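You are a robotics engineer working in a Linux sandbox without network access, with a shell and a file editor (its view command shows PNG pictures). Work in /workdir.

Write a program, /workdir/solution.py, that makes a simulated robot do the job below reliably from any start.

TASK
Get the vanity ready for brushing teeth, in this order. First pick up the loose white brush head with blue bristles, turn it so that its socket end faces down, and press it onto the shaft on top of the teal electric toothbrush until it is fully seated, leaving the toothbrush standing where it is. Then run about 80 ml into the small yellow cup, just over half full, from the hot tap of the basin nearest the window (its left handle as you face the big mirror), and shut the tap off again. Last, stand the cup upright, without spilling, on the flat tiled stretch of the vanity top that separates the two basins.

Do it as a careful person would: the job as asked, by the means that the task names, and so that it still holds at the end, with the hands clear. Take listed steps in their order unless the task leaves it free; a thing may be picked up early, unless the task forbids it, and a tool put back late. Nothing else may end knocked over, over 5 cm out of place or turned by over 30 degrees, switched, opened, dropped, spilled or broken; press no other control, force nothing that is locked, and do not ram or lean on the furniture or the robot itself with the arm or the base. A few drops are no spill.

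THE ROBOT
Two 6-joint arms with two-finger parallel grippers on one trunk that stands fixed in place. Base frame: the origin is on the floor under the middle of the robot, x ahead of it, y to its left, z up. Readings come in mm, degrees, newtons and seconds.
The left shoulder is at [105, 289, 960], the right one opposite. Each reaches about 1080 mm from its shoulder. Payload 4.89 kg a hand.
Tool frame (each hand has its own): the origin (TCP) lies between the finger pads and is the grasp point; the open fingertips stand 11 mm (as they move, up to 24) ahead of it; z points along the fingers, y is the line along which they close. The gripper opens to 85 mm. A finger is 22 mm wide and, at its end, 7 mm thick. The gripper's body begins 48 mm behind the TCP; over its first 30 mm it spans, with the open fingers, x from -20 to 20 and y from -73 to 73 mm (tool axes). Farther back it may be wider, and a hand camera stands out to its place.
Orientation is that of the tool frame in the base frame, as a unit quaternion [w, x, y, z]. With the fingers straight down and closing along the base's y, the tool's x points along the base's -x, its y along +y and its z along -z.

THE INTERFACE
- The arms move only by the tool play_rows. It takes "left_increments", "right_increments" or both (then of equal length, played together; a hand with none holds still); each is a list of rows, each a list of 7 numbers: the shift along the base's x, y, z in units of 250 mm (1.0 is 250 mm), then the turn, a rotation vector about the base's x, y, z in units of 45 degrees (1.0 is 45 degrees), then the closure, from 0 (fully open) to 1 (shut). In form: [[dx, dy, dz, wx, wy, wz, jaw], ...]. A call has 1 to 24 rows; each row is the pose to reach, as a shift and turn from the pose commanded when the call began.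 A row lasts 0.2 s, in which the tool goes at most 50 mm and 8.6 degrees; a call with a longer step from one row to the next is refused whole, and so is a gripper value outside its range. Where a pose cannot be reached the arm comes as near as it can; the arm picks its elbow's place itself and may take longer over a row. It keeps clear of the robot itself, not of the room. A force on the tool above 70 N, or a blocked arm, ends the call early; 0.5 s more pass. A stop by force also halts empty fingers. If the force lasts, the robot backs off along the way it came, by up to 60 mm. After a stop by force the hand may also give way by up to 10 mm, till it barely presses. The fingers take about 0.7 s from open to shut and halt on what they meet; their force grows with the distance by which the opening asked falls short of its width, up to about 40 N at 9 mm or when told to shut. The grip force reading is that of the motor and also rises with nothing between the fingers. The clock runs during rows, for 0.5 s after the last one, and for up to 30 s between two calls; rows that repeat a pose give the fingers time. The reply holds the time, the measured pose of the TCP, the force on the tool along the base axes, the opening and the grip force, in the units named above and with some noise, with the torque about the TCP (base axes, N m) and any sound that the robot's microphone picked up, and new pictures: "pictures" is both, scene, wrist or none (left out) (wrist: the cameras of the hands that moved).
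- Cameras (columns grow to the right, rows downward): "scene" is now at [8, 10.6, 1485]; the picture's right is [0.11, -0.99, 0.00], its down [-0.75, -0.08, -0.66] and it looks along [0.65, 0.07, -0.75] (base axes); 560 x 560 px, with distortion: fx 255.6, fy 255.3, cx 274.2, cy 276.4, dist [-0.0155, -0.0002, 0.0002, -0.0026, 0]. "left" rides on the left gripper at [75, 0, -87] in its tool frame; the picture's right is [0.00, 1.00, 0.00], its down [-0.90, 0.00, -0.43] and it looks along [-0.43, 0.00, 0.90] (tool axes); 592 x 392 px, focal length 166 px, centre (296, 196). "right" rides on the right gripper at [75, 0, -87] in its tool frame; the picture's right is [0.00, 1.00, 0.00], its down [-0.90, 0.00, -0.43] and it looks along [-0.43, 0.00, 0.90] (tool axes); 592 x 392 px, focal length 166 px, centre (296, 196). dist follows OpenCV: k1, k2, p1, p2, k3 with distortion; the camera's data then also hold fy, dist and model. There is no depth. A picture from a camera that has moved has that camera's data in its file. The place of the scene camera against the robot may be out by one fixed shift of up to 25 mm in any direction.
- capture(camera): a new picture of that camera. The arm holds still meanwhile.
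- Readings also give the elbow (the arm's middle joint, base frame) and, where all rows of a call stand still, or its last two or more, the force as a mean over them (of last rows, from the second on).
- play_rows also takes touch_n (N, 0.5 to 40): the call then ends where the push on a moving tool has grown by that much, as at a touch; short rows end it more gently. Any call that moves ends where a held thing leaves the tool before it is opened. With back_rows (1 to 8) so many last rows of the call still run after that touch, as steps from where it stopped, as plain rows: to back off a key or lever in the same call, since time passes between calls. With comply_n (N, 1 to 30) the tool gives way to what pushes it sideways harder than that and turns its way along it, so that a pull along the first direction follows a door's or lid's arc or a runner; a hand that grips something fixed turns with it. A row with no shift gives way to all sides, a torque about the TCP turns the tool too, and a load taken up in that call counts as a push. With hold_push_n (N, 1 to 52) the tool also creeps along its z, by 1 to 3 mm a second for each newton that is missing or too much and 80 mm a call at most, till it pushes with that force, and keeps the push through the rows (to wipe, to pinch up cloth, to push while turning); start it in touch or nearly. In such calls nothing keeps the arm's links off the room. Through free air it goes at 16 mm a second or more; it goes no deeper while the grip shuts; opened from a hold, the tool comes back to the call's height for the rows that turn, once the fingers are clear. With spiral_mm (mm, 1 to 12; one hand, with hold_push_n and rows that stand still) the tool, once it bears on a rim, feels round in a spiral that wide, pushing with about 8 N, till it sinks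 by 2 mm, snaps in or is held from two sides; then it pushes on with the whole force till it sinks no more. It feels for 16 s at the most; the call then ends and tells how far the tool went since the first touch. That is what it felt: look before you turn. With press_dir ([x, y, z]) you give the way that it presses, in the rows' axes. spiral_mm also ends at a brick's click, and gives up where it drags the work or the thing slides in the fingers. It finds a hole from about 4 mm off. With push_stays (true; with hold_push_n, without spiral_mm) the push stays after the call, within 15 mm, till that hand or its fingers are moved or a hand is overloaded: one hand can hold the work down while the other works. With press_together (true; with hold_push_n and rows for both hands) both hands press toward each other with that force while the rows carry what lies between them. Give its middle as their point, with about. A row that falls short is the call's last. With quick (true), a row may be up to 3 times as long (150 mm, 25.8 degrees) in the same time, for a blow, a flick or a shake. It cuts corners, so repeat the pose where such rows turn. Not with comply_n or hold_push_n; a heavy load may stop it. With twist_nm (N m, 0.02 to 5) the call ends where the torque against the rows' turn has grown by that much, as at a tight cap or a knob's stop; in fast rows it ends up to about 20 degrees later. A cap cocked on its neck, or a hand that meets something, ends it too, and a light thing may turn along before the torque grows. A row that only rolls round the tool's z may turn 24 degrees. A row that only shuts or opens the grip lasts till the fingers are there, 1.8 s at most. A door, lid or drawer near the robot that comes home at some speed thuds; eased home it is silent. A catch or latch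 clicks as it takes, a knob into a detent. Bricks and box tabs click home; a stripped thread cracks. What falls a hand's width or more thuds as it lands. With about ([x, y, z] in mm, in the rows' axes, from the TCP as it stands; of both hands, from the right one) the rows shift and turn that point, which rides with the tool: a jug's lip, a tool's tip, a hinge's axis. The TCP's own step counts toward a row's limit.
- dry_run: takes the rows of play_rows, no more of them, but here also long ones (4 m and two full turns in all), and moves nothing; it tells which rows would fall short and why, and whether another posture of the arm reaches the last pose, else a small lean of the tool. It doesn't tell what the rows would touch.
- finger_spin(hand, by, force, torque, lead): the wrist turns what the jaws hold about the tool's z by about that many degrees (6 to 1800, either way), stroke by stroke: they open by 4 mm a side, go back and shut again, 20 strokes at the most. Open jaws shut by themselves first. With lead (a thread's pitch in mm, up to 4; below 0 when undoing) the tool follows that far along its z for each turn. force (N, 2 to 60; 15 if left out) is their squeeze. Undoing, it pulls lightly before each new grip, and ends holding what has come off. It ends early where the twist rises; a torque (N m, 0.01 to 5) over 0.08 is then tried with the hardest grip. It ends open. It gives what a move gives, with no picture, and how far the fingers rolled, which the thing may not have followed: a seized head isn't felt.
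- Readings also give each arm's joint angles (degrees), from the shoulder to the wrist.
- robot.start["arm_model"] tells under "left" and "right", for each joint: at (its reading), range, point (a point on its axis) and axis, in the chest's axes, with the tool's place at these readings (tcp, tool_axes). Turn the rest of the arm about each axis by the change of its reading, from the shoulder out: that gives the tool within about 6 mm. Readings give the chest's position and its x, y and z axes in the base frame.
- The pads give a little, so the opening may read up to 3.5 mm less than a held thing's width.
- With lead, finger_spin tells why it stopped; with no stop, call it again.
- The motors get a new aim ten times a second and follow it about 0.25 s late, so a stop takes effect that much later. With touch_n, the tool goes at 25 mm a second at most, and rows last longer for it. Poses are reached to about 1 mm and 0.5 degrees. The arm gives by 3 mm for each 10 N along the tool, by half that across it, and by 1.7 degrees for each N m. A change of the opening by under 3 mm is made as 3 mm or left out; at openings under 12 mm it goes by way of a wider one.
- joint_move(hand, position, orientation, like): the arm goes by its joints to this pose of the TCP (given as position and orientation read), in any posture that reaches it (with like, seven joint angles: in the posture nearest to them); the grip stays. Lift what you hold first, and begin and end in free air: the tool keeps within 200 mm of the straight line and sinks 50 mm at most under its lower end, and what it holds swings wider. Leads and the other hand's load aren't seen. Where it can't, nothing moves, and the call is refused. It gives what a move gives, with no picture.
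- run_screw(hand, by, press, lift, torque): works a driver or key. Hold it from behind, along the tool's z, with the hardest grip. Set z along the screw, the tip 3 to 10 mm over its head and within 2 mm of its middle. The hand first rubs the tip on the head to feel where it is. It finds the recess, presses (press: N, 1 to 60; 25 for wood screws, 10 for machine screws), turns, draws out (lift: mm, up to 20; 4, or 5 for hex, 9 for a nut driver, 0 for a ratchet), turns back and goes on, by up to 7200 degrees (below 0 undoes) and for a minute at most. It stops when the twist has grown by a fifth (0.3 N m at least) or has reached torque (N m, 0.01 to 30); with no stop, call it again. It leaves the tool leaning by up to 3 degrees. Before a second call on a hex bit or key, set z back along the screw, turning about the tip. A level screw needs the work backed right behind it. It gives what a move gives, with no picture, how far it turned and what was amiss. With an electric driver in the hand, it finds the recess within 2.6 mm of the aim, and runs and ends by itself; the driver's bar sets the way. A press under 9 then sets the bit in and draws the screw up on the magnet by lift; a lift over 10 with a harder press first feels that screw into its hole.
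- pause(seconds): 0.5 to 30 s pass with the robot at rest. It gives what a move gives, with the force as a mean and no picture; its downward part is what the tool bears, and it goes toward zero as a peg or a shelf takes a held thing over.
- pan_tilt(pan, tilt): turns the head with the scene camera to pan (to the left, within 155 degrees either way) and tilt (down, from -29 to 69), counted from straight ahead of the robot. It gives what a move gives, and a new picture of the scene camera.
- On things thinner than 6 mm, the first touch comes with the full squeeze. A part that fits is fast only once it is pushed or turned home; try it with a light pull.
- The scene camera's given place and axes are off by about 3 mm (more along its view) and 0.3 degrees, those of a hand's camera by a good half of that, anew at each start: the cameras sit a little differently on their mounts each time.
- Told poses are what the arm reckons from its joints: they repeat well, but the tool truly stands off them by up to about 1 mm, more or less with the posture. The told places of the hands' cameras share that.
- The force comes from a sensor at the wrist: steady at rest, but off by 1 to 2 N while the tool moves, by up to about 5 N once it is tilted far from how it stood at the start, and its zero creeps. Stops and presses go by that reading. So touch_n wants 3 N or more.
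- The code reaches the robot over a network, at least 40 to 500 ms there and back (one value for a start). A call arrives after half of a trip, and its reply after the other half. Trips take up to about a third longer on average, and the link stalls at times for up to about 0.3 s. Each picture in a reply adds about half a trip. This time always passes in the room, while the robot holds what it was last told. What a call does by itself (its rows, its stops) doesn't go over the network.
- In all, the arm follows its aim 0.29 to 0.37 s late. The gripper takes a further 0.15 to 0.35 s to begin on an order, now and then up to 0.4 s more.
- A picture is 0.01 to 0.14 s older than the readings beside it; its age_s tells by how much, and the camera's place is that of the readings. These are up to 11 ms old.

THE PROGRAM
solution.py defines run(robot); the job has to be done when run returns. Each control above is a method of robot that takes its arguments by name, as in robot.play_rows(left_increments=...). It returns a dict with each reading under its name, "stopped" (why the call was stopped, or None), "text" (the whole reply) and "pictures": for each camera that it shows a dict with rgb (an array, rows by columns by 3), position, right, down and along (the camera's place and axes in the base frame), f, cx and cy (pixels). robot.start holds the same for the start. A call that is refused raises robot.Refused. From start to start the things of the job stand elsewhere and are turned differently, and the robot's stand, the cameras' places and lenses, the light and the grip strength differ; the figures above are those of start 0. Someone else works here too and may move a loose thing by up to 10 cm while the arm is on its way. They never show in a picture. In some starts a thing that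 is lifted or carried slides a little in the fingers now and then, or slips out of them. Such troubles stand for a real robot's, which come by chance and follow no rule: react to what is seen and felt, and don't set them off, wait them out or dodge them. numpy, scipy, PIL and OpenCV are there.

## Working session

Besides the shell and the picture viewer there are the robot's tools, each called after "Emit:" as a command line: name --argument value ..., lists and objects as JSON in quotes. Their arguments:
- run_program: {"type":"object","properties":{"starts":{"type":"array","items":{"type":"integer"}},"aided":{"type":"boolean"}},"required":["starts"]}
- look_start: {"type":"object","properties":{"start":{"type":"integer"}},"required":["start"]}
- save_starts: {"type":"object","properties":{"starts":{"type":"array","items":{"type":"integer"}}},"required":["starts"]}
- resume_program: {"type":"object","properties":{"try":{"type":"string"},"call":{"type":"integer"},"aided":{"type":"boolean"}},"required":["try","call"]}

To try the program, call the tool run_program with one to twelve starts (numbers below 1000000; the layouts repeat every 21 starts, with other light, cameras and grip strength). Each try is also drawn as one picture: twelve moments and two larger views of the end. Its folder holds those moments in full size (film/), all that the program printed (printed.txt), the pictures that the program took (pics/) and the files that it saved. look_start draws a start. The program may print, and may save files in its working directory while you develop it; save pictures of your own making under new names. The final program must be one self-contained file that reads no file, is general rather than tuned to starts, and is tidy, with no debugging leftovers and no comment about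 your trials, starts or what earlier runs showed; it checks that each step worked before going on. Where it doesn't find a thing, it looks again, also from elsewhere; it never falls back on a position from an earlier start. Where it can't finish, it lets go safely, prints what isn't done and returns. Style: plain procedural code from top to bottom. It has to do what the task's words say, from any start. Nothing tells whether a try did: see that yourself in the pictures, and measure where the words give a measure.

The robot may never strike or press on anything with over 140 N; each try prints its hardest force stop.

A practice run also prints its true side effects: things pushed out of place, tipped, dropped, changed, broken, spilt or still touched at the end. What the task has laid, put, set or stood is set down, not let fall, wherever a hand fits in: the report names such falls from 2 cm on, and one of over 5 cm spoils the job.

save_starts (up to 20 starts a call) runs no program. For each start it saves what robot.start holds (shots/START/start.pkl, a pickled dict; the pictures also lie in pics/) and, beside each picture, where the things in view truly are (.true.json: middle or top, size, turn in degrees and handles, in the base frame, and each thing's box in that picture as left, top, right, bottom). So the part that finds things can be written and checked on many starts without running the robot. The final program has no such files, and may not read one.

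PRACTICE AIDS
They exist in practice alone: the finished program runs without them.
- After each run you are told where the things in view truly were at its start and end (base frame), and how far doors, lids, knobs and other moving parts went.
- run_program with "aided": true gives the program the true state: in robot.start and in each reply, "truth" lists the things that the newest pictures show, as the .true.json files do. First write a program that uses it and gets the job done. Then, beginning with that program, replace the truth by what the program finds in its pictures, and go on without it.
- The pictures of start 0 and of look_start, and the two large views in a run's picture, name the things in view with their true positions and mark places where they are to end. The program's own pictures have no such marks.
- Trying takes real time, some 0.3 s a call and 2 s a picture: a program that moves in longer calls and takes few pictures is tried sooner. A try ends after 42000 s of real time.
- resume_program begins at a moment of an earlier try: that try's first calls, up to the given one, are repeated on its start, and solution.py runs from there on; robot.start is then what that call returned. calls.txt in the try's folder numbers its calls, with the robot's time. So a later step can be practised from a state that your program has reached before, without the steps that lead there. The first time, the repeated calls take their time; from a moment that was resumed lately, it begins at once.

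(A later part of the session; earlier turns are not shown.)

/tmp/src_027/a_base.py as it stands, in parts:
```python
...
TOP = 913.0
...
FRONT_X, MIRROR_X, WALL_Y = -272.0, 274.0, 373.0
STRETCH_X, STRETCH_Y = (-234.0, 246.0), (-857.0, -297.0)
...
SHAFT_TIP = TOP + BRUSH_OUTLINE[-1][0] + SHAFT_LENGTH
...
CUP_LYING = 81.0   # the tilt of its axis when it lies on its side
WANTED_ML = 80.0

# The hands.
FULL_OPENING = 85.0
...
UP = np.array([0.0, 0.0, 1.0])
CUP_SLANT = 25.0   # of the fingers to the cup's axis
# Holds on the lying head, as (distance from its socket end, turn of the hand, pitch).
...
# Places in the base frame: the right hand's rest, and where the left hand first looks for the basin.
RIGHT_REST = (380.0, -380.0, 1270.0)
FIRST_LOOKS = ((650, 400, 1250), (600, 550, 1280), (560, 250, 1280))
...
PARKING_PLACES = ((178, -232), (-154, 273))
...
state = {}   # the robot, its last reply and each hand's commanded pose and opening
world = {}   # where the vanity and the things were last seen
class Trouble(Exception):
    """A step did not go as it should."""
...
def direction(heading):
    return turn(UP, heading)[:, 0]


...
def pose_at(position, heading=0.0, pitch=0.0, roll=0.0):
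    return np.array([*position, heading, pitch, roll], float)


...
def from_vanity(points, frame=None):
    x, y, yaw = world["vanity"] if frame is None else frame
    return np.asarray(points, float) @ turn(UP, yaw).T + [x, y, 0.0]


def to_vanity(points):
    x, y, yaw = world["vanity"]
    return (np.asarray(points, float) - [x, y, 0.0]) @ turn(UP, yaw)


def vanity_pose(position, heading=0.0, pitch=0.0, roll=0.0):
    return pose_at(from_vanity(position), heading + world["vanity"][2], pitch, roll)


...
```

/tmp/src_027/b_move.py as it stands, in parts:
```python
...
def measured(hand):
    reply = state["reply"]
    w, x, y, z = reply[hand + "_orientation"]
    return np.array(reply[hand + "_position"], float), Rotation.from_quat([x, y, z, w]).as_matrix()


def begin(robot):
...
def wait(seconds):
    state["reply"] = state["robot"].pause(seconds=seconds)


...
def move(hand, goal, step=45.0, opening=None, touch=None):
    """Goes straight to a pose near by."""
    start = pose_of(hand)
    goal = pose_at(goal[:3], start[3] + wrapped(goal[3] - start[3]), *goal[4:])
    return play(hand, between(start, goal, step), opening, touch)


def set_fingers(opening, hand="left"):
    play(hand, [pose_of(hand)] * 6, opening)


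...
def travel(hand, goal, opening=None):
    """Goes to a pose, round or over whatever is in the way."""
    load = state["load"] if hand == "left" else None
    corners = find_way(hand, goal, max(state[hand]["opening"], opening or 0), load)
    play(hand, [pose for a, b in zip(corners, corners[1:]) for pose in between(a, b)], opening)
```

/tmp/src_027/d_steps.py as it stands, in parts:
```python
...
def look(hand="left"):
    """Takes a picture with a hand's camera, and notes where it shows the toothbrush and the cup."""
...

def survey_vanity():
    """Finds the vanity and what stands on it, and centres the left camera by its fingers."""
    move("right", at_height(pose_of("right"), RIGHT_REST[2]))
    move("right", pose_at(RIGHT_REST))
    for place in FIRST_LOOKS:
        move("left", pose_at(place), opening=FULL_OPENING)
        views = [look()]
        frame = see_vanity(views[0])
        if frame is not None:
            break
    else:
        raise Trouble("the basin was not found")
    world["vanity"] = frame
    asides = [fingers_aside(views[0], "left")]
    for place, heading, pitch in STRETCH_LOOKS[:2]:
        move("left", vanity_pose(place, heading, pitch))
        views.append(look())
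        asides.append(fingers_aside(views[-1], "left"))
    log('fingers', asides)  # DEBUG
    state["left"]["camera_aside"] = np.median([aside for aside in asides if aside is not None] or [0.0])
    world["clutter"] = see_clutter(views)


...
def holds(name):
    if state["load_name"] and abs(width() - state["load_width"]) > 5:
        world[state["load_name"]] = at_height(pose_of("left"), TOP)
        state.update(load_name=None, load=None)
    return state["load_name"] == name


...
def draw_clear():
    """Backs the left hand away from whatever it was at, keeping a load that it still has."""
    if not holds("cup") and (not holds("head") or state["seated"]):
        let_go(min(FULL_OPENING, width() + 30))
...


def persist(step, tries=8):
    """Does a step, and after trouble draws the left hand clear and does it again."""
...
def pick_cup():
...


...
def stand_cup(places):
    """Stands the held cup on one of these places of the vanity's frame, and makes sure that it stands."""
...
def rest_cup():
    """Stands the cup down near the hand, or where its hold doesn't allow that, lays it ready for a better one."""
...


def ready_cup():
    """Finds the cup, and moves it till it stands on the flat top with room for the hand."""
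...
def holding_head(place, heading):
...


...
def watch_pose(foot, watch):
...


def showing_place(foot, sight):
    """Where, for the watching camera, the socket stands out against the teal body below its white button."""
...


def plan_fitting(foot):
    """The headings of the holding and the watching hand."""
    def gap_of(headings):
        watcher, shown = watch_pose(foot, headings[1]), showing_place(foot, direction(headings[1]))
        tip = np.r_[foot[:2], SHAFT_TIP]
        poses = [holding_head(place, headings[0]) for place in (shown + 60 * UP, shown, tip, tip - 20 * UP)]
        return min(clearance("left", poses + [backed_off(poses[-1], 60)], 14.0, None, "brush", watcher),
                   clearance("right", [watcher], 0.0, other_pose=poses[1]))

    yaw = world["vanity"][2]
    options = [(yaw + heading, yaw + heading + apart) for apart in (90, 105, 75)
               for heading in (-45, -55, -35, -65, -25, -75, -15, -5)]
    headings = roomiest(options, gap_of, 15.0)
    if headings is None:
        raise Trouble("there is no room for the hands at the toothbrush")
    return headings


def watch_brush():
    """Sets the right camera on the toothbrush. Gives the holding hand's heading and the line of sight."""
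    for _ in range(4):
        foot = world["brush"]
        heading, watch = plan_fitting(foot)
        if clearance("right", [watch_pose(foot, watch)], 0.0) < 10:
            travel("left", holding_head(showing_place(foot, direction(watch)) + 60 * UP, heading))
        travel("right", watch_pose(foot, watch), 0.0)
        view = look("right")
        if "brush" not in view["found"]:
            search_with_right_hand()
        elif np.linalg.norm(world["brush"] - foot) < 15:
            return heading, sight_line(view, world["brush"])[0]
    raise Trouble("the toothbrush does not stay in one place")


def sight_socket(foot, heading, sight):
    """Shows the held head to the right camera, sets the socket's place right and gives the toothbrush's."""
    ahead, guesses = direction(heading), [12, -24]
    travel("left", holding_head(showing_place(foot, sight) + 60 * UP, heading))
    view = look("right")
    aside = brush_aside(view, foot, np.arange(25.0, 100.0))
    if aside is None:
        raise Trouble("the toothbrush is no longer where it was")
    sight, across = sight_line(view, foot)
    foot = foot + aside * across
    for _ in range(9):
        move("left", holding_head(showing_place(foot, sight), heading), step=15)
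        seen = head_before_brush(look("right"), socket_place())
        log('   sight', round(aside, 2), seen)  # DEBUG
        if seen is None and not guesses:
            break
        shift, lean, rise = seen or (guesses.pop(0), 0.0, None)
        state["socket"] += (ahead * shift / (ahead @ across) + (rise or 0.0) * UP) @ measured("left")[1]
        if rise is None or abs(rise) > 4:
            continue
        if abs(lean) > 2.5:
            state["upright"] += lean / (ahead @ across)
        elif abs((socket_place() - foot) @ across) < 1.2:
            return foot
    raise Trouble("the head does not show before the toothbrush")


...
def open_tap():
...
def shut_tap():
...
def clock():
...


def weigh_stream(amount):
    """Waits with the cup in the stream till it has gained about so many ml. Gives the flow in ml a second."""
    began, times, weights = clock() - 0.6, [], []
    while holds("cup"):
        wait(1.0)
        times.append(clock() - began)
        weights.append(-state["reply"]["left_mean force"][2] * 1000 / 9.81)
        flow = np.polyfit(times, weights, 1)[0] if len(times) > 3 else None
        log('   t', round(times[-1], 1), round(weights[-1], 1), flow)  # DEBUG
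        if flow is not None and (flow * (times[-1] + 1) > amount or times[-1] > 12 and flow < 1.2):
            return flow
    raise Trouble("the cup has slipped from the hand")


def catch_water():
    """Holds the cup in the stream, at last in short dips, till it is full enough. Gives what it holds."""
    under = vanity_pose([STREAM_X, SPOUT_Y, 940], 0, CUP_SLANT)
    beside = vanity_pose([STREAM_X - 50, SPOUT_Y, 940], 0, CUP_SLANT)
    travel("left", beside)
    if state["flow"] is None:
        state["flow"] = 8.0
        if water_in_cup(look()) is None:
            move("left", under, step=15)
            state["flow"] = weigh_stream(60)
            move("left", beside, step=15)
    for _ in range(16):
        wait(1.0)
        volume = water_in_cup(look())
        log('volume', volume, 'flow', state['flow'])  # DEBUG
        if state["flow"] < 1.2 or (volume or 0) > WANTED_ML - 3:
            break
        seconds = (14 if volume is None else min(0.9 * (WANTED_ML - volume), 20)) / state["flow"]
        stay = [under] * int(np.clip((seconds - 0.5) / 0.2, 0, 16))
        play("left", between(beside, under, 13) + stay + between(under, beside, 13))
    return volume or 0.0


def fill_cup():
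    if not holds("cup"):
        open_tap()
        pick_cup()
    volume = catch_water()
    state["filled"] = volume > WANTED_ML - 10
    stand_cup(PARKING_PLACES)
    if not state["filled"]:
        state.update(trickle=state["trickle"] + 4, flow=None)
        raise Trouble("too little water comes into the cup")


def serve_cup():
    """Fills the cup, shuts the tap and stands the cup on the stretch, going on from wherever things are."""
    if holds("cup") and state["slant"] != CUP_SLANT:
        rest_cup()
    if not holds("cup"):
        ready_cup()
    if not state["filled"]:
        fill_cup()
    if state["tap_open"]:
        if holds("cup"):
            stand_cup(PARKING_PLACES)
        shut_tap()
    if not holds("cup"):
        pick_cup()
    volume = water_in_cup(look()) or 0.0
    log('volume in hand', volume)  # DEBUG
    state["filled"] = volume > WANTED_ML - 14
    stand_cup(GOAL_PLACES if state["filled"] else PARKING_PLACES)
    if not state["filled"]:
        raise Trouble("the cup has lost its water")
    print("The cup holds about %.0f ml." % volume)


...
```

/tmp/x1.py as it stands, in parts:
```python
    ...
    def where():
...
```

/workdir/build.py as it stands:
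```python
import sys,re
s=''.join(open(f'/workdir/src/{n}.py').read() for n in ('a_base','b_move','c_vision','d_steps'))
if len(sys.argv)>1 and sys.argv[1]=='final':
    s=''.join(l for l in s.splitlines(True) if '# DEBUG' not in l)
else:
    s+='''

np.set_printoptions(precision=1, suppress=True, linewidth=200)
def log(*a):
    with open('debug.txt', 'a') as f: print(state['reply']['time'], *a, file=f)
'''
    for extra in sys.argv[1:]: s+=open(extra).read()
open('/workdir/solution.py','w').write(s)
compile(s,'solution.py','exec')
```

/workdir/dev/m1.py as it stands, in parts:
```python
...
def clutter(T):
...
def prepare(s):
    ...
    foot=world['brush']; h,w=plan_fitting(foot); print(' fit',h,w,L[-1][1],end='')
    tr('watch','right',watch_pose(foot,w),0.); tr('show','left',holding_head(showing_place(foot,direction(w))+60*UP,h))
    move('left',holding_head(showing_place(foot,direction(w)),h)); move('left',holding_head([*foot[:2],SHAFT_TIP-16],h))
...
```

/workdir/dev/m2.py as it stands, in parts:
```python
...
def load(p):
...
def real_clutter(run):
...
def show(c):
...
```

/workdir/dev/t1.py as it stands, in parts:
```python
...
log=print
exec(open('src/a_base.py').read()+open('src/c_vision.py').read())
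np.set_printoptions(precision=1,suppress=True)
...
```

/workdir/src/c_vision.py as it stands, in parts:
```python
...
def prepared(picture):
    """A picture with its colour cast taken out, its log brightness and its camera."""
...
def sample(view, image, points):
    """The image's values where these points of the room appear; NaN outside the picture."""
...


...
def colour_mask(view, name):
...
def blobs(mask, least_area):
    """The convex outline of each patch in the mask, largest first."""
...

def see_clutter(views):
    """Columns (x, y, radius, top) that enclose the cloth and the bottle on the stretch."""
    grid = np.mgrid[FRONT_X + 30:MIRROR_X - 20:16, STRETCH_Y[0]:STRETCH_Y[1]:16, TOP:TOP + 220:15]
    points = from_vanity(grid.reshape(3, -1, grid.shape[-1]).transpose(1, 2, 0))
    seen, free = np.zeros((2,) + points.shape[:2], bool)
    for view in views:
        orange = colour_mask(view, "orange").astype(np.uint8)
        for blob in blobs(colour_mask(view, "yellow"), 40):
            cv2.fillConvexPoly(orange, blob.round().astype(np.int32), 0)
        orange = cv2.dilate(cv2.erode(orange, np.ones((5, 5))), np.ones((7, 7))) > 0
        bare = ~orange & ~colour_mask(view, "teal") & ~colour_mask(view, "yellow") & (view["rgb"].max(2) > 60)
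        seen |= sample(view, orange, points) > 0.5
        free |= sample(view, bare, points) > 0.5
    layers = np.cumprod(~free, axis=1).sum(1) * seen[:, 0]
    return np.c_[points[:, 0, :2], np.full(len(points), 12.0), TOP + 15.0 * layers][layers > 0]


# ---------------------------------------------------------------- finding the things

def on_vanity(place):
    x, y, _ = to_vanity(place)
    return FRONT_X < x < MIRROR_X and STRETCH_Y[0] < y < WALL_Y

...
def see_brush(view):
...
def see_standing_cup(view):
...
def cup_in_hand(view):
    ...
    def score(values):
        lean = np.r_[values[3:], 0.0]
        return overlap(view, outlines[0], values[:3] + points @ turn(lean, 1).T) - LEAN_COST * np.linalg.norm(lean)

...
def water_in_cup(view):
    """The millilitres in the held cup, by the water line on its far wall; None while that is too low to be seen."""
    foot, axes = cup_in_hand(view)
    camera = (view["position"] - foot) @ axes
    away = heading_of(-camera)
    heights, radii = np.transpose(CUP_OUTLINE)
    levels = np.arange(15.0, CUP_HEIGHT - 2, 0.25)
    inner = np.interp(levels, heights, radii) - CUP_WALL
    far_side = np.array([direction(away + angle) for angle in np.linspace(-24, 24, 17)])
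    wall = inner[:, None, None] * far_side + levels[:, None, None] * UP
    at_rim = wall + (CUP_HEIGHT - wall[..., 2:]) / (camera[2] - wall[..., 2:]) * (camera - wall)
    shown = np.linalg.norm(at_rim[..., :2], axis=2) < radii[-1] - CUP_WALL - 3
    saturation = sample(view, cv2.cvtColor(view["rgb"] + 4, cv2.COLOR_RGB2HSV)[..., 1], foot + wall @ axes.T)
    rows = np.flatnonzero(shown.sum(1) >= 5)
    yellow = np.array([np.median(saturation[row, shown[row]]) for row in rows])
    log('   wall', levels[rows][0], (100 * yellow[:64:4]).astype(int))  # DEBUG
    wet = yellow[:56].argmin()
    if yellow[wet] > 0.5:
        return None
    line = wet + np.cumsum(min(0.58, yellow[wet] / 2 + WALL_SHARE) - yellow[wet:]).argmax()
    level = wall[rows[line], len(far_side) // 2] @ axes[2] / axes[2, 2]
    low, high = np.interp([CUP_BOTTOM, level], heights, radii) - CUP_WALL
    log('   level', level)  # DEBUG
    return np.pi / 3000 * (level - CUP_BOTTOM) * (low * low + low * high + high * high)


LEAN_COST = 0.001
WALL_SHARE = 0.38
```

```bash
cd /workdir && python - <<'EOF'
p='src/c_vision.py'; s=open(p).read()
s=s.replace('''

LEAN_COST = 0.001
WALL_SHARE = 0.38
''','')
s=s.replace('LEAN_COST * np.linalg.norm(lean)','np.linalg.norm(lean) / 500').replace('yellow[wet] / 2 + WALL_SHARE','(yellow[wet] + 0.72) / 2')
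s=s.rstrip('\n')+'\n\n\n'
open(p,'w').write(s)

p='src/a_base.py'; s=open(p).read()
s=s.replace("RIGHT_REST = (380.0, -380.0, 1270.0)","RIGHT_REST = (400.0, -380.0, 1270.0)")
open(p,'w').write(s)

p='src/d_steps.py'; s=open(p).read()
s=s.replace('''    move("right", pose_at(RIGHT_REST))
''','''    move("right", right_rest())
''')
s=s.replace('pose_at(RIGHT_REST)','right_rest()')
s=s.replace('''def survey_vanity():''','''def right_rest():
    """Out of the left arm's way, with the right camera on the stretch."""
    return pose_at(RIGHT_REST, 35, 25)


def survey_vanity():''')
s=s.replace('''    world["clutter"] = see_clutter(views)''','''    world["clutter"] = see_clutter(views + [look("right")])''')
s=s.replace('''def plan_fitting(foot):''','''def waiting_place(foot, sight):
    """Where the held head leaves the watching camera a view of the whole toothbrush."""
    return showing_place(foot, sight) + 90 * UP


def plan_fitting(foot):''')
s=s.replace('''        watcher, shown = watch_pose(foot, headings[1]), showing_place(foot, direction(headings[1]))
        tip = np.r_[foot[:2], SHAFT_TIP]
        poses = [holding_head(place, headings[0]) for place in (shown + 60 * UP, shown, tip, tip - 20 * UP)]
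''','''        watcher, sight, tip = watch_pose(foot, headings[1]), direction(headings[1]), np.r_[foot[:2], SHAFT_TIP]
        places = (waiting_place(foot, sight), showing_place(foot, sight), tip, tip - 20 * UP)
        poses = [holding_head(place, headings[0]) for place in places]
''')
s=s.replace('showing_place(foot, direction(watch)) + 60 * UP','waiting_place(foot, direction(watch))')
s=s.replace('showing_place(foot, sight) + 60 * UP','waiting_place(foot, sight)')
s=s.replace('''    """Waits with the cup in the stream till it has gained about so many ml. Gives the flow in ml a second."""''',
'''    """Waits with the cup in the stream while it can't have gained over so many ml. Gives the flow in ml a second."""''')
s=s.replace('''        if flow is not None and (flow * (times[-1] + 1) > amount or times[-1] > 12 and flow < 1.2):''',
'''        if flow is not None and ((flow + CREEP) * (times[-1] + 1) > amount or times[-1] > 14 and flow < CREEP):''')
s=s.replace('weigh_stream(60)','weigh_stream(66)')
s=s.replace('state["flow"] < 1.2 or','state["flow"] < CREEP or')
s=s.replace('(14 if volume is None else min(0.9 * (WANTED_ML - volume), 20))','(11 if volume is None else min(0.8 * (WANTED_ML - volume), 15))')
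a=s.index('def fill_cup():'); b=s.index('    volume = water_in_cup(look()) or 0.0')
s=s[:a]+'''def fill_cup():
    open_tap()
    pick_cup()
    state["filled"] = catch_water() > WANTED_ML - 10
    stand_cup(PARKING_PLACES)
    if not state["filled"]:
        state.update(trickle=state["trickle"] + 4, flow=None)
        raise Trouble("too little water comes into the cup")


def serve_cup():
    """Fills the cup, shuts the tap and stands the cup on the stretch, going on from wherever things are."""
    if holds("cup"):
        rest_cup()
    ready_cup()
    if not state["filled"]:
        fill_cup()
    if state["tap_open"]:
        shut_tap()
    pick_cup()
'''+s[b:]
open(p,'w').write(s)
p='src/a_base.py'; s=open(p).read()
s=s.replace('''CUP_SLANT = 25.0''','''CREEP = 1.2   # how fast the force sensor's zero may drift, as ml of water a second
CUP_SLANT = 25.0''')
open(p,'w').write(s)
EOF
sed -i 's/pose_at(RIGHT_REST)/right_rest()/g; s/showing_place(foot,direction(w))+60\*UP/waiting_place(foot,direction(w))/' dev/m1.py
cat > dev/x_survey.py <<'EOF'

def run(robot):
    begin(robot)
    survey_vanity()
    np.save("clutter.npy", world["clutter"]); np.save("vanity.npy", world["vanity"])
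EOF
python build.py && python dev/m1.py 2>&1 | cut -c1-330
```

```text
0:(42, 0, -15) 32.3 fit -45.0 60.0 24.6 show[36 n18 e[20. 20.] z1151 0.1s] look[15 n14 e[20. 20.] z1222 0.1s] cup -35.0 20.1 basin[117 n21 e[20. 12.] z1024 0.3s] put [ 178. -232.] -35.0 24.1 put[191 n18 e[12. 20.] z1024 0.5s] put [ 150. -380.] -20.0 25.2 put[9 n9 e[20. 20.] z998 0.0s]
1:(42, 0, -15) 34.0 fit -45.0 60.0 25.9 show[252 n18 e[20. 20.] z1151 0.8s] look[19 n16 e[20. 20.] z1222 0.1s] cup -20.0 42.5 basin[167 n21 e[20. 12.] z1024 0.4s] put [ 178. -232.] -35.0 24.1 put[191 n18 e[13. 20.] z1024 0.5s] put [ 150. -380.] -20.0 43.5 put[9 n9 e[20. 20.] z998 0.0s]
2:(42, 0, -15) 34.0 fit -45.0 60.0 26.7 show[27 n20 e[20. 20.] z1151 0.1s] cup -20.0 32.4 basin[100 n18 e[20. 12.] z1024 0.2s] put [ 178. -232.] -35.0 24.1 put[191 n18 e[13. 20.] z1024 0.4s] put [ 150. -380.] -20.0 43.6 put[9 n9 e[20. 20.] z998 0.0s]
3:(42, 0, -15) 34.0 fit -65.0 40.0 26.5 show[753 n23 e[20. 20.] z1151 2.1s] look[23 n20 e[20. 20.] z1222 0.2s] cup -65.0 24.4 basin[241 n24 e[20. 12.] z1024 0.7s] put [ 178. -232.] -35.0 24.1 put[191 n18 e[12. 20.] z1024 0.5s] put [ 150. -380.] -20.0 43.6 put[9 n9 e[20. 20.] z998 0.0s]
4:(42, 0, -15) 22.8 fit -45.0 60.0 24.8 show[46 n18 e[20. 20.] z1151 0.1s] cup -20.0 23.9 basin[186 n21 e[20. 12.] z1024 0.5s] put [ 178. -232.] -35.0 24.1 put[191 n18 e[12. 20.] z1024 0.5s] put [ 150. -380.] -20.0 43.6 put[9 n9 e[20. 20.] z998 0.0s]
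5:(42, 0, -10) 11.1 fit -75.0 15.0 15.4 watch[28 n28 e[ 20. -27.] z1262 0.2s] show[365 n28 e[-6. 20.] z1151 1.1s] look[22 n18 e[20. 20.] z1239 0.1s] cup -110.0 12.0 basin[379 n26 e[20. 12.] z1024 1.0s] put [ 178. -232.] -35.0 24.1 put[191 n18 e[12. 20.] z1024 0.5s] put [ 150. -380.] -65.0 25.3 put[9 n9 e[20. 20.] z998 0.0s]
6:(42, 0, -15) 34.0 fit -45.0 60.0 26.7 show[279 n18 e[20. 20.] z1151 0.8s] look[20 n17 e[20. 20.] z1222 0.1s] cup -20.0 43.9 basin[247 n24 e[20. 12.] z1024 0.6s] put [ 178. -232.] -35.0 24.1 put[191 n18 e[13. 20.] z1024 0.5s] put [ 150. -380.] -20.0 43.6 put[9 n9 e[20. 20.] z998 0.0s]
7:(42, 0, -15) 26.4 fit -45.0 60.0 25.9 show[168 n18 e[20. 20.] z1151 0.5s] look[17 n14 e[20. 20.] z1222 0.1s] cup -20.0 14.4 basin[61 n18 e[17. 12.] z1024 0.2s] put [ 178. -232.] -35.0 24.1 put[191 n18 e[12. 20.] z1024 0.5s] put [ 150. -380.] -20.0 43.6 put[9 n9 e[20. 20.] z998 0.0s]
8:(42, 0, -15) 34.0 fit -45.0 60.0 26.7 show[817 n22 e[20. 20.] z1151 2.1s] look[23 n20 e[20. 20.] z1222 0.2s] cup -20.0 43.9 basin[158 n23 e[20. 12.] z1024 0.3s] put [ 178. -232.] -35.0 24.1 put[191 n18 e[13. 20.] z1024 0.4s] put [ 150. -380.] -20.0 43.6 put[9 n9 e[20. 20.] z998 0.0s]
9:(42, 0, -15) 34.0 fit -45.0 60.0 26.6 show[449 n19 e[20. 20.] z1151 1.0s] look[21 n18 e[20. 20.] z1222 0.1s] cup -20.0 43.6 basin[83 n19 e[20. 12.] z1024 0.1s] put [ 178. -232.] -35.0 24.1 put[191 n18 e[13. 20.] z1024 0.3s] put [ 150. -380.] -20.0 43.6 put[9 n9 e[20. 20.] z998 0.0s]
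10:(42, 0, -15) 34.0 fit -45.0 60.0 26.6 show[77 n21 e[20. 20.] z1151 0.2s] cup -20.0 44.0 basin[132 n22 e[20. 12.] z1024 0.4s] put [ 178. -232.] -35.0 24.1 put[191 n18 e[12. 20.] z1024 0.4s] put [ 150. -380.] -20.0 43.6 put[9 n9 e[20. 20.] z998 0.0s]
11:(42, 0, -15) 26.4 fit -45.0 60.0 26.5 show[249 n19 e[20. 20.] z1151 0.7s] look[19 n16 e[20. 20.] z1222 0.1s] cup -20.0 44.0 basin[183 n22 e[20. 12.] z1024 0.5s] put [ 178. -232.] -35.0 24.1 put[191 n18 e[13. 20.] z1024 0.5s] put [ 150. -380.] -20.0 33.6 put[9 n9 e[20. 20.] z998 0.0s]
12:(42, 0, -15) 34.0 fit -45.0 60.0 26.5 show[199 n18 e[20. 20.] z1151 0.7s] look[19 n16 e[20. 20.] z1222 0.2s] cup -20.0 44.0 basin[228 n26 e[20. 12.] z1024 0.6s] put [ 178. -232.] -35.0 24.1 put[191 n18 e[13. 20.] z1024 0.3s] put [ 150. -380.] -20.0 43.5 put[9 n9 e[20. 20.] z998 0.0s]
13:(42, 0, -15) 25.2 head[24 n13 e[20. 19.] z1255 0.1s] fit -45.0 60.0 24.0 show[60 n18 e[20. 20.] z1151 0.2s] look[17 n14 e[20. 20.] z1222 0.1s] cup -35.0 31.1 basin[201 n25 e[20. 12.] z1024 0.6s] put [ 178. -232.] -35.0 24.1 put[191 n18 e[13. 20.] z1024 0.5s] put [ 150. -380.] -20.0 40.4 put[9 n9 e[20. 20.] z998 0.0s]
14:(42, 0, -15) 24.0 fit -45.0 60.0 26.7 show[18 n18 e[20. 20.] z1151 0.1s] cup 10.0 19.5 cup[102 n27 e[20. 20.] z1161 0.4s] basin[456 n26 e[20. 12.] z1024 1.2s] put [ 178. -232.] -35.0 24.1 put[191 n18 e[12. 20.] z1024 0.5s] put [ -30. -380.] -20.0 25.2 put[206 n15 e[20. 20.] z1022 0.5s]
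15:(42, 0, -15) 34.0 fit -45.0 60.0 26.6 show[21 n19 e[20. 20.] z1151 0.1s] cup -20.0 43.9 basin[165 n23 e[20. 12.] z1024 0.5s] put [ 178. -232.] -35.0 24.1 put[191 n18 e[13. 20.] z1024 0.4s] put [ 150. -380.] -20.0 43.6 put[9 n9 e[20. 20.] z998 0.0s]
16:(42, 0, -15) 34.0 fit -45.0 60.0 23.8 show[227 n18 e[20. 20.] z1151 0.8s] look[17 n14 e[20. 20.] z1222 0.1s] cup -20.0 22.7 basin[228 n26 e[20. 12.] z1024 0.6s] put [ 178. -232.] -35.0 24.1 put[191 n18 e[13. 20.] z1024 0.5s] put [ 150. -380.] -20.0 43.6 put[9 n9 e[20. 20.] z998 0.0s]
17:(42, 0, -15) 34.0 fit -45.0 60.0 26.6 show[18 n18 e[20. 20.] z1151 0.1s] cup -20.0 44.0 basin[133 n19 e[20. 12.] z1024 0.3s] put [ 178. -232.] -35.0 24.1 put[191 n18 e[13. 20.] z1024 0.4s] put [ 150. -380.] -20.0 43.6 put[9 n9 e[20. 20.] z998 0.0s]
18:(42, 0, -15) 17.6 fit -45.0 60.0 26.2 show[253 n18 e[20. 20.] z1151 0.8s] look[20 n17 e[20. 20.] z1222 0.1s] cup -20.0 42.1 basin[88 n20 e[20. 12.] z1024 0.3s] put [ 178. -232.] -35.0 24.1 put[191 n18 e[12. 20.] z1024 0.5s] put [ 150. -380.] -20.0 43.6 put[9 n9 e[20. 20.] z998 0.0s]
19:(42, 0, -15) 34.0 fit -45.0 60.0 26.7 show[434 n18 e[20. 20.] z1151 1.4s] look[21 n18 e[20. 20.] z1222 0.1s] cup -20.0 37.9 basin[229 n26 e[20. 12.] z1024 0.6s] put [ 178. -232.] -35.0 24.1 put[191 n18 e[13. 20.] z1024 0.5s] put [ 150. -380.] -20.0 43.6 put[9 n9 e[20. 20.] z998 0.0s]
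20:(42, 0, -15) 34.0 fit -75.0 30.0 27.1 show[419 n22 e[20. 20.] z1151 1.3s] look[21 n18 e[20. 20.] z1222 0.2s] cup -20.0 44.0 basin[271 n27 e[20. 12.] z1024 0.7s] put [ 178. -232.] -35.0 24.1 put[191 n18 e[13. 20.] z1024 0.5s] put [ 150. -380.] -20.0 43.6 put[9 n9 e[20. 20.] z998 0.0s]
```

```bash
cd /workdir && sed -i 's/    return showing_place(foot, sight) + 90 \* UP/    return showing_place(foot, sight) + 50 * UP - 35 * np.cross(sight, UP)/' src/d_steps.py && python build.py && python dev/m1.py 2>&1 | cut -c1-140; python build.py dev/x_survey.py
```

```text
0:(42, 0, -15) 32.3 fit -45.0 45.0 24.9 show[33 n18 e[20. 20.] z1115 0.1s] look[15 n14 e[20. 20.] z1222 0.1s] cup -35.0 20.1 basin[117 n21 e
1:(42, 0, -15) 34.0 fit -45.0 45.0 55.4 show[33 n18 e[20. 20.] z1115 0.2s] look[19 n16 e[20. 20.] z1222 0.1s] cup -20.0 42.5 basin[167 n21 e
2:(42, 0, -15) 34.0 fit -45.0 45.0 36.3 show[33 n18 e[20. 20.] z1115 0.1s] cup -20.0 32.4 basin[100 n18 e[20. 12.] z1024 0.3s] put [ 178. -2
3:(42, 0, -15) 34.0 fit -65.0 25.0 44.9 show[490 n22 e[20. 20.] z1115 1.6s] look[23 n20 e[20. 20.] z1222 0.2s] cup -65.0 24.4 basin[241 n24 
4:(42, 0, -15) 22.8 fit -45.0 45.0 25.0 show[33 n18 e[20. 20.] z1115 0.1s] cup -20.0 23.9 basin[186 n21 e[20. 12.] z1024 0.5s] put [ 178. -2
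5:(42, 0, -10) 11.1 fit -75.0 15.0 31.9 watch[28 n28 e[ 20. -27.] z1262 0.2s] show[122 n22 e[-6. 20.] z1115 0.4s] look[22 n18 e[20. 20.] z12
6:(42, 0, -15) 34.0 fit -45.0 45.0 55.4 show[130 n18 e[20. 20.] z1115 0.5s] look[20 n17 e[20. 20.] z1222 0.2s] cup -20.0 43.9 basin[247 n24 
7:(42, 0, -15) 26.4 fit -45.0 45.0 30.9 show[62 n18 e[20. 20.] z1115 0.3s] look[17 n14 e[20. 20.] z1222 0.1s] cup -20.0 14.4 basin[61 n18 e[
8:(42, 0, -15) 34.0 fit -65.0 25.0 53.0 show[362 n21 e[20. 20.] z1115 1.3s] look[22 n19 e[20. 20.] z1222 0.2s] cup -20.0 43.9 basin[158 n23 
9:(42, 0, -15) 34.0 fit -45.0 45.0 55.4 show[131 n18 e[20. 20.] z1115 0.5s] look[21 n18 e[20. 20.] z1222 0.2s] cup -20.0 43.6 basin[83 n19 e
10:(42, 0, -15) 34.0 fit -45.0 45.0 55.5 show[55 n18 e[20. 20.] z1115 0.2s] cup -20.0 44.0 basin[132 n22 e[20. 12.] z1024 0.4s] put [ 178. -
11:(42, 0, -15) 26.4 fit -45.0 45.0 55.5 show[125 n18 e[20. 20.] z1115 0.5s] look[19 n16 e[20. 20.] z1222 0.2s] cup -20.0 44.0 basin[183 n22
12:(42, 0, -15) 34.0 fit -45.0 45.0 55.5 show[47 n18 e[20. 20.] z1115 0.2s] look[19 n16 e[20. 20.] z1222 0.2s] cup -20.0 44.0 basin[228 n26 
13:(42, 0, -15) 25.2 head[24 n13 e[20. 19.] z1255 0.1s] fit -45.0 45.0 25.7 show[62 n18 e[20. 20.] z1115 0.3s] look[17 n14 e[20. 20.] z1222 
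14:(42, 0, -15) 24.0 fit -45.0 45.0 27.9 watch[28 n28 e[20.  3.] z1262 0.2s] show[61 n18 e[ 8. 20.] z1115 0.3s] cup 10.0 19.5 cup[102 n27 e[
15:(42, 0, -15) 34.0 fit -45.0 45.0 40.5 show[33 n18 e[20. 20.] z1115 0.1s] cup -20.0 43.9 basin[165 n23 e[20. 12.] z1024 0.5s] put [ 178. -
16:(42, 0, -15) 34.0 fit -45.0 45.0 24.0 show[33 n18 e[20. 20.] z1115 0.1s] look[17 n14 e[20. 20.] z1222 0.1s] cup -20.0 22.7 basin[228 n26 
17:(42, 0, -15) 34.0 fit -45.0 45.0 27.8 show[33 n18 e[20. 20.] z1115 0.1s] cup -20.0 44.0 basin[133 n19 e[20. 12.] z1024 0.4s] put [ 178. -
18:(42, 0, -15) 17.6 fit -45.0 45.0 55.4 show[139 n18 e[20. 20.] z1115 0.5s] look[20 n17 e[20. 20.] z1222 0.2s] cup -20.0 42.1 basin[88 n20 
19:(42, 0, -15) 34.0 fit -45.0 45.0 55.4 show[86 n18 e[20. 20.] z1115 0.4s] look[21 n18 e[20. 20.] z1222 0.2s] cup -20.0 37.9 basin[229 n26 
20:(42, 0, -15) 34.0 fit -75.0 15.0 49.8 show[147 n22 e[20. 20.] z1115 0.5s] look[21 n18 e[20. 20.] z1222 0.2s] cup -20.0 44.0 basin[271 n27
```

Emit:
resume_program --try "027_start15" --call 0

```text
refused: call: 1 to 37 in that try
```

Emit:
resume_program --try "027_start15" --call 1

```text
start 15: the program ran to its end; ended at 15 s after 9 calls; force stops 0; side effects: none; picture: runs/028_start15/film.png
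truly, at the start (base frame, mm): electric toothbrush middle [762.0, -50.0, 996.0], turned 96.0 degrees; rinse cup middle [826.0, 122.0, 948.0], turned -119.0 degrees; vanity top top [720.0, -60.0, 913.0], turned 0.0 degrees; grey cleaning cloth middle [529.0, 337.0, 926.0], its own corners [[425.0, 253.0, 867.0], [670.0, 289.0, 933.0], [667.0, 368.0, 895.0], [413.0, 414.0, 874.0]], 36% lying open; measuring tub lid middle [524.0, -938.0, 1118.0], turned -60.0 degrees
truly, at the end (base frame, mm): electric toothbrush middle [762.0, -50.0, 996.0], turned 96.0 degrees; rinse cup middle [826.0, 122.0, 948.0], turned -119.0 degrees; vanity top top [720.0, -60.0, 913.0], turned 0.0 degrees; worn toothbrush head middle [615.0, 187.0, 920.0], turned 90.0 degrees; orange cleaning cloth middle [627.0, -101.0, 945.0], its own corners [[594.0, -234.0, 916.0], [742.0, -111.0, 916.0], [684.0, -11.0, 916.0], [494.0, -50.0, 916.0]], 57% lying open; window side cold tap middle [888.0, 424.0, 959.0], turned to 0.0 degrees (shut 0.0, open 80.0); grey cleaning cloth middle [529.0, 337.0, 926.0], its own corners [[425.0, 253.0, 867.0], [670.0, 289.0, 933.0], [667.0, 368.0, 895.0], [413.0, 414.0, 874.0]], 36% lying open
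truly, parts that move: window side cold tap turns from 0 (shut) to 80 (open) degrees: 0 at the start, 0 to 0 on the way, 0 at the end; window side hot tap turns from 0 (shut) to 80 (open) degrees: 0 at the start, 0 to 0 on the way, 0 at the end
```

```bash
cd /workdir && python build.py && cat > dev/m3.py <<'EOF'
import sys; sys.path.insert(0,'/workdir/dev')
from m2 import *
r='/workdir/runs/'+sys.argv[1]
world['vanity']=np.load(r+'/vanity.npy'); show(np.load(r+'/clutter.npy'))
EOF
python dev/m3.py 028_start15; cp $(ls runs/028_start15/pics/*right.png | tail -1) /tmp/m.png
```

```text
  174   .  .  .  .  .  .  .  .  .  .  .  .  .  .  .  .  .  .  1  1  .
  158   .  .  .  .  .  .  .  .  .  .  .  .  .  .  .  .  .  2  .  3  4
  142   .  .  .  .  .  .  .  .  .  .  .  .  .  .  .  .  3  3  3  4  4
  126   .  .  .  .  .  .  .  .  .  .  .  .  .  .  .  .  .  4  4  4  3
   46   .  . 10  3  .  .  .  .  .  .  .  .  .  .  .  .  .  .  .  .  .
   30   .  .  .  .  .  .  1  1  .  .  .  .  .  .  .  .  .  .  .  .  .
   14   .  .  .  .  2  3  3  3  2  .  .  .  .  .  .  .  .  .  .  .  .
   -2   .  .  3  4  5  5  4  4  3  .  .  .  .  .  .  .  .  .  .  .  .
  -18   .  1  4  4  5  5  5  4  3  1  .  .  .  .  .  .  .  .  .  .  .
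  -34   3  4  5  5  5  6  5  4  2  1  .  .  .  .  .  .  .  .  .  .  .
  -50   3  4  5  6  6  6  5  4  3  2  .  .  .  .  .  .  .  .  .  .  .
  -66   .  4  5  6  7  7  6  5  4  3  2  1  .  .  .  .  .  .  .  .  .
  -82   .  4  5  6  7  6  6  5  4  3  3  2  1  .  .  .  .  .  .  .  .
  -98   .  4  5  6  7  6  5  5  4  3  3  2  1  .  .  .  .  .  .  .  .
 -114   .  .  5  6  7  7  6  5  5  4  3  3  2  1  .  .  .  .  .  .  .
 -130   .  .  3  6  7  7  6  5  4  4  3  2  1  .  .  .  .  .  .  .  .
 -146   .  .  2  4  6  6  5  4  4  3  2  1  .  .  .  .  .  .  .  .  .
 -162   .  .  2  3  5  4  3  3  2  1  .  .  .  .  .  .  .  .  .  .  .
 -178   .  .  2  3  3  2  .  .  .  .  .  .  .  .  .  .  .  .  .  .  .
 -194   .  .  1  2  1  .  .  .  .  .  .  .  .  .  .  .  .  .  .  .  .
 -210   .  .  .  1  .  .  .  .  .  .  .  .  .  .  .  .  .  .  .  .  .
-537.0 -857.0
```

View /tmp/m.png

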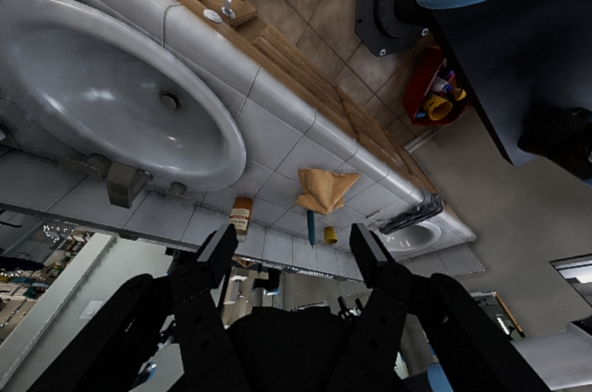

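```bash
cd /workdir && python - <<'EOF'
p='src/c_vision.py'; s=open(p).read()
a=s.index('def see_clutter'); b=s.index('# ---------------------------------------------------------------- finding the things')
s=s[:a]+'''def see_clutter(views):
    """Columns (x, y, radius, top) that enclose the wide, low cloth and the slim, tall bottle on the stretch."""
    grid = np.mgrid[FRONT_X + 30:MIRROR_X - 20:16, STRETCH_Y[0]:STRETCH_Y[1]:16, TOP:TOP + CLOTH_HEIGHT:14]
    points = from_vanity(grid.reshape(3, -1, grid.shape[-1]).transpose(1, 2, 0))
    sightings, free = np.zeros(len(points)), np.zeros(points.shape[:2], bool)
    for view in views:
        orange = colour_mask(view, "orange").astype(np.uint8)
        for blob in blobs(colour_mask(view, "yellow"), 40):
            cv2.fillConvexPoly(orange, blob.round().astype(np.int32), 0)
        orange = cv2.dilate(cv2.erode(orange, np.ones((5, 5))), np.ones((7, 7))) > 0
        bare = ~orange & ~colour_mask(view, "teal") & ~colour_mask(view, "yellow") & (view["rgb"].max(2) > 60)
        sightings += sample(view, orange, points)[:, 0] > 0.5
        free |= sample(view, bare, points) > 0.5
    heights = 14.0 * np.cumprod(~free, axis=1).sum(1) * (sightings > 1)
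    _, patches, stats, _ = cv2.connectedComponentsWithStats(np.uint8(heights > 0).reshape(grid.shape[1:3]))
    cells = stats[patches.ravel(), cv2.CC_STAT_AREA]
    log('clutter', stats[1:, 4])  # DEBUG
    columns = np.c_[points[:, 0, :2], np.where(cells > 40, 12, 25), TOP + np.where(cells > 40, heights, BOTTLE_HEIGHT)]
    return columns[(heights > 0) & (cells > 4)]


'''+s[b:]
open(p,'w').write(s)
p='src/a_base.py'; s=open(p).read()
s=s.replace("WANTED_ML = 80.0\n","WANTED_ML = 80.0\nCLOTH_HEIGHT, BOTTLE_HEIGHT = 70.0, 205.0\n")
open(p,'w').write(s)
EOF
python build.py; cat > dev/m4.py <<'EOF'
import sys; sys.path.insert(0,'/workdir/dev')
from m2 import *
for r in sorted(glob.glob('/workdir/runs/02[478]_*')):
    run=r.split('/')[-1]; s=int(run.split('start')[1])%21
    d=prepare(s); L.clear()
    ps=sorted(glob.glob(f'{r}/pics/*left.png'))[1:4]+(sorted(glob.glob(f'{r}/pics/*right.png'))[-1:] if '028' in r else [])
    c=see_clutter([load(p) for p in ps]); b=c[c[:,2]>20]
    print(run,L[-1][1],b[:,:2].mean(0) if len(b) else None, np.ptp(b[:,:2],axis=0) if len(b) else '')
EOF
python dev/m4.py; python dev/m2.py 027_start15 | tail -24 | head -8
```

```text
024_start13 [119  10] [ 755. -319.] [32. 48.]
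024_start17 [122  13] [ 855. -313.] [64. 64.]
024_start3 [123  11] [ 729. -314.] [32. 48.]
024_start4 [127  11] [ 697. -264.] [32. 48.]
024_start6 [  2 117  10] [ 728. -266.] [32. 48.]
024_start7 [123  10] [ 808. -316.] [32. 48.]
027_start100 [116  11] [ 815. -318.] [48. 48.]
027_start101 [127  12] [ 857. -320.] [48. 48.]
027_start106 [114   5] [ 773. -234.] [32. 16.]
027_start107 [126  13] [ 855. -263.] [64. 64.]
027_start113 [126   5] [ 773. -334.] [32. 16.]
027_start12 [  4 114  11] [ 859. -218.] [48. 48.]
027_start14 [129  10] [ 819. -319.] [32. 48.]
027_start15 [127  12] [ 848. -316.] [48. 48.]
027_start18 [126  13] [ 818. -315.] [48. 48.]
027_start19 [127   2] None 
027_start20 [126   9] [ 641. -319.] [32. 48.]
027_start5 [127  10] [ 808. -316.] [32. 48.]
028_start15 [128  15] [ 855. -318.] [64. 48.]
-45 45 [32.0, 6.0, 66.0, 61.0, 84.0] 92.0
-55 35 [32.0, 17.0, 66.0, 70.0, 86.0] 92.0
-35 55 [32.0, 5.0, 66.0, 52.0, 83.0] 92.0
-65 25 [32.0, 28.0, 66.0, 73.0, 91.0] 92.0
-25 65 [31.0, -0.0, 65.0, 45.0, 82.0] 91.0
-75 15 [32.0, 35.0, 66.0, 76.0, 91.0] 92.0
-15 75 [32.0, -0.0, 64.0, 43.0, 68.0] 92.0
-5 85 [32.0, -0.0, 64.0, 44.0, 59.0] 66.0
```

```bash
cd /workdir && sed -i 's/STRETCH_Y\[0\]:STRETCH_Y\[1\]:16, TOP/STRETCH_Y[0] - 48:STRETCH_Y[1]:16, TOP/; s/(cells > 4)\]/(cells > 0)]/' src/c_vision.py && python build.py && python - <<'EOF'
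import sys; sys.path.insert(0,'/workdir/dev')
from m2 import *
for run in ('024_start6','027_start12','027_start19','027_start113','027_start106'):
    s=int(run.split('start')[1])%21; d=prepare(s); L.clear()
    c=real_clutter(run); print(run,L[-1][1],c[c[:,2]>20][:,:2].round().tolist(), world['cup'][:2],world['brush'][:2])
EOF
```

```text
024_start6 [  2 117  15] [[504.0, -18.0], [504.0, -2.0], [712.0, -274.0], [712.0, -258.0], [712.0, -242.0], [728.0, -306.0], [728.0, -290.0], [728.0, -274.0], [728.0, -258.0], [728.0, -242.0], [744.0, -338.0], [744.0, -322.0], [744.0, -306.0], [744.0, -290.0], [744.0, -274.0], [744.0, -258.0], [760.0, -306.0]] [867. 164.] [539.  87.]
027_start12 [  4 114  18] [[504.0, 32.0], [504.0, 48.0], [520.0, 16.0], [520.0, 32.0], [840.0, -224.0], [840.0, -208.0], [840.0, -192.0], [856.0, -256.0], [856.0, -240.0], [856.0, -224.0], [856.0, -208.0], [856.0, -192.0], [872.0, -256.0], [872.0, -240.0], [872.0, -224.0], [872.0, -208.0], [888.0, -288.0], [888.0, -272.0], [888.0, -256.0], [888.0, -240.0], [904.0, -288.0], [904.0, -272.0]] [838. 160.] [550. 135.]
027_start19 [127  11] [[760.0, -388.0], [760.0, -372.0], [760.0, -356.0], [760.0, -340.0], [776.0, -388.0], [776.0, -372.0], [776.0, -356.0], [776.0, -340.0], [792.0, -388.0], [792.0, -372.0], [792.0, -356.0]] [797.  47.] [507.  80.]
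027_start113 [126  14] [[760.0, -372.0], [760.0, -356.0], [760.0, -340.0], [760.0, -324.0], [776.0, -388.0], [776.0, -372.0], [776.0, -356.0], [776.0, -340.0], [776.0, -324.0], [792.0, -388.0], [792.0, -372.0], [792.0, -356.0], [792.0, -340.0], [808.0, -388.0]] [833. 136.] [488. 171.]
027_start106 [114  16] [[760.0, -288.0], [760.0, -272.0], [760.0, -256.0], [760.0, -240.0], [760.0, -224.0], [776.0, -288.0], [776.0, -272.0], [776.0, -256.0], [776.0, -240.0], [776.0, -224.0], [792.0, -288.0], [792.0, -272.0], [792.0, -256.0], [792.0, -240.0], [808.0, -288.0], [808.0, -272.0]] [837. 278.] [572. 113.]
```

```bash
cd /workdir && python - <<'EOF'
p='src/c_vision.py'; s=open(p).read()
s=s.replace('''    columns = np.c_[points[:, 0, :2], np.where(cells > 40, 12, 25), TOP + np.where(cells > 40, heights, BOTTLE_HEIGHT)]
    return columns[(heights > 0) & (cells > 0)]
''','''    bottle = (cells > 7) & (cells < 40)
    return np.c_[points[:, 0, :2], np.where(bottle, 20, 12), TOP + np.where(bottle, BOTTLE_HEIGHT, heights)][heights > 0]
''')
open(p,'w').write(s)
EOF
cat > dev/x_drop.py <<'EOF'

def true_of(name):
    for t in state["reply"].get("truth") or []:
        if name in t["name"]:
            return {k: v for k, v in t.items() if k not in ("box", "name", "size")}

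_look = look
def look(hand="left"):
    r = state["robot"].capture(camera=hand)
    state["truth"] = r.get("truth")
    view = prepared(r["pictures"][hand])
    view["position"] -= state[hand]["camera_aside"] * measured(hand)[1][:, 1]
    if "vanity" in world:
        found = {"brush": see_brush(view), "cup": see_standing_cup(view)}
        view["found"] = {name: place for name, place in found.items() if place is not None}
        world.update(view["found"])
    for t in state["truth"] or []:
        if WATCH in t["name"]:
            log("TRUE", {k: v for k, v in t.items() if k not in ("box", "name", "size", "boxes")})
    return view

WATCH = "rinse cup"
def run(robot):
    begin(robot)
    survey_vanity()
    state.update(head_on=True, seated=True)
    for place, heading, pitch in DROPS:
        try:
            persist(ready_cup, 2)
            pick_cup()
            travel("left", vanity_pose(place, heading, pitch))
            set_fingers(FULL_OPENING); wait(2)
            log("DROPPED", place); t0 = clock()
            holds("cup"); draw_clear()
            def back():
                if holds("cup"): rest_cup()
                ready_cup()
            persist(back, 4)
            print(place, "stands again after", round(clock() - t0), to_vanity(world["cup"][:3]).round())
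        except Trouble as e:
            print(place, "FAILED", e); break
EOF
echo 'DROPS = [((-16, 16, 940), 0, 25), ((60, -215, 1024), -20, 25), ((100, -400, 1030), -20, 60)]' > /tmp/d.py; python build.py dev/x_drop.py /tmp/d.py; grep -n "" runs/027_start106/calls.txt | sed -n '52,66p' | tr '\n' ';'
```

```text
52:52 77.2 s capture;53:53 80.9 s play_rows;54:54 81.0 s capture;55:55 84.4 s play_rows;56:56 84.5 s capture;57:57 89.8 s play_rows;58:58 89.9 s capture;59:59 93.4 s play_rows;60:60 95.3 s play_rows;61:61 96.8 s play_rows;62:62 99.3 s play_rows;63:63 100.8 s play_rows;64:64 103.5 s play_rows;65:65 104.8 s play_rows;66:66 106.9 s play_rows;
```

Emit:
resume_program --try "027_start106" --call 1 --aided true

```text
start 106: the program ran to its end; ended at 481 s after 244 calls; force stops 0; side effects: none; picture: runs/029_start106/film.png
truly, at the start (base frame, mm): electric toothbrush middle [572.0, 113.0, 996.0], turned -102.0 degrees; rinse cup middle [837.0, 278.0, 948.0], turned 31.0 degrees; vanity top top [720.0, 40.0, 913.0], turned 0.0 degrees; grey cleaning cloth middle [529.0, 437.0, 926.0], its own corners [[425.0, 353.0, 867.0], [670.0, 389.0, 933.0], [667.0, 468.0, 895.0], [413.0, 514.0, 874.0]], 36% lying open; orange cleaning cloth middle [627.0, -1.0, 945.0], its own corners [[594.0, -134.0, 916.0], [742.0, -11.0, 916.0], [684.0, 89.0, 916.0], [494.0, 50.0, 916.0]], 57% lying open; worn toothbrush head middle [615.0, 287.0, 920.0], turned 90.0 degrees
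truly, at the end (base frame, mm): electric toothbrush middle [572.0, 113.0, 996.0], turned -102.0 degrees; rinse cup middle [859.0, 232.0, 948.0], turned 37.0 degrees; window side cold tap middle [888.0, 524.0, 959.0], turned to 0.0 degrees (shut 0.0, open 80.0); worn toothbrush head middle [615.0, 287.0, 920.0], turned 90.0 degrees; window side drain lift rod middle [921.0, 633.0, 979.0], slid to 5.6 (shut 0.0, open 24.0); grey cleaning cloth middle [529.0, 437.0, 926.0], its own corners [[425.0, 353.0, 867.0], [670.0, 389.0, 933.0], [667.0, 468.0, 895.0], [413.0, 514.0, 874.0]], 36% lying open; window side hot tap middle [888.0, 742.0, 959.0], turned to 0.0 degrees (shut 0.0, open 80.0); dish soap bottle lid middle [777.0, -244.0, 1107.0], turned to -0.0 degrees (shut 0.0, open 150.0)
truly, parts that move: dish soap bottle lid turns from 0 (shut) to 150 (open) degrees: -0 at the start, -0 to -0 on the way, -0 at the end; window side cold tap turns from 0 (shut) to 80 (open) degrees: 0 at the start, 0 to 0 on the way, 0 at the end; window side drain lift rod slides from 0 (shut) to 24 (open) mm: -0 at the start, -0 to 5.6 on the way, 5.6 at the end; window side hot tap turns from 0 (shut) to 80 (open) degrees: 0 at the start, 0 to 0 on the way, 0 at the end; window side drain stopper slides from 0 (shut) to 8 (open) mm: 0 at the start, 0 to 1.9 on the way, 1.9 at the end; window side safety outlet test button slides from 0 (shut) to 2 (open) mm: -0 at the start, -0 to -0 on the way, -0 at the end; window side safety outlet reset button slides from 0 (shut) to 2 (open) mm: -0 at the start, -0 to -0 on the way, -0 at the end; window side top vanity drawer slides from 0 (shut) to 350 (open) mm: 0 at the start, 0 to 0 on the way, 0 at the end
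Trouble: the cup is no longer where it was
Trouble: the cup is no longer where it was
(-16, 16, 940) stands again after 172 [-153.  274.  983.]
(60, -215, 1024) stands again after 58 [  88. -377.  983.]
(100, -400, 1030) stands again after 120 [ 149. -384.  983.]
```

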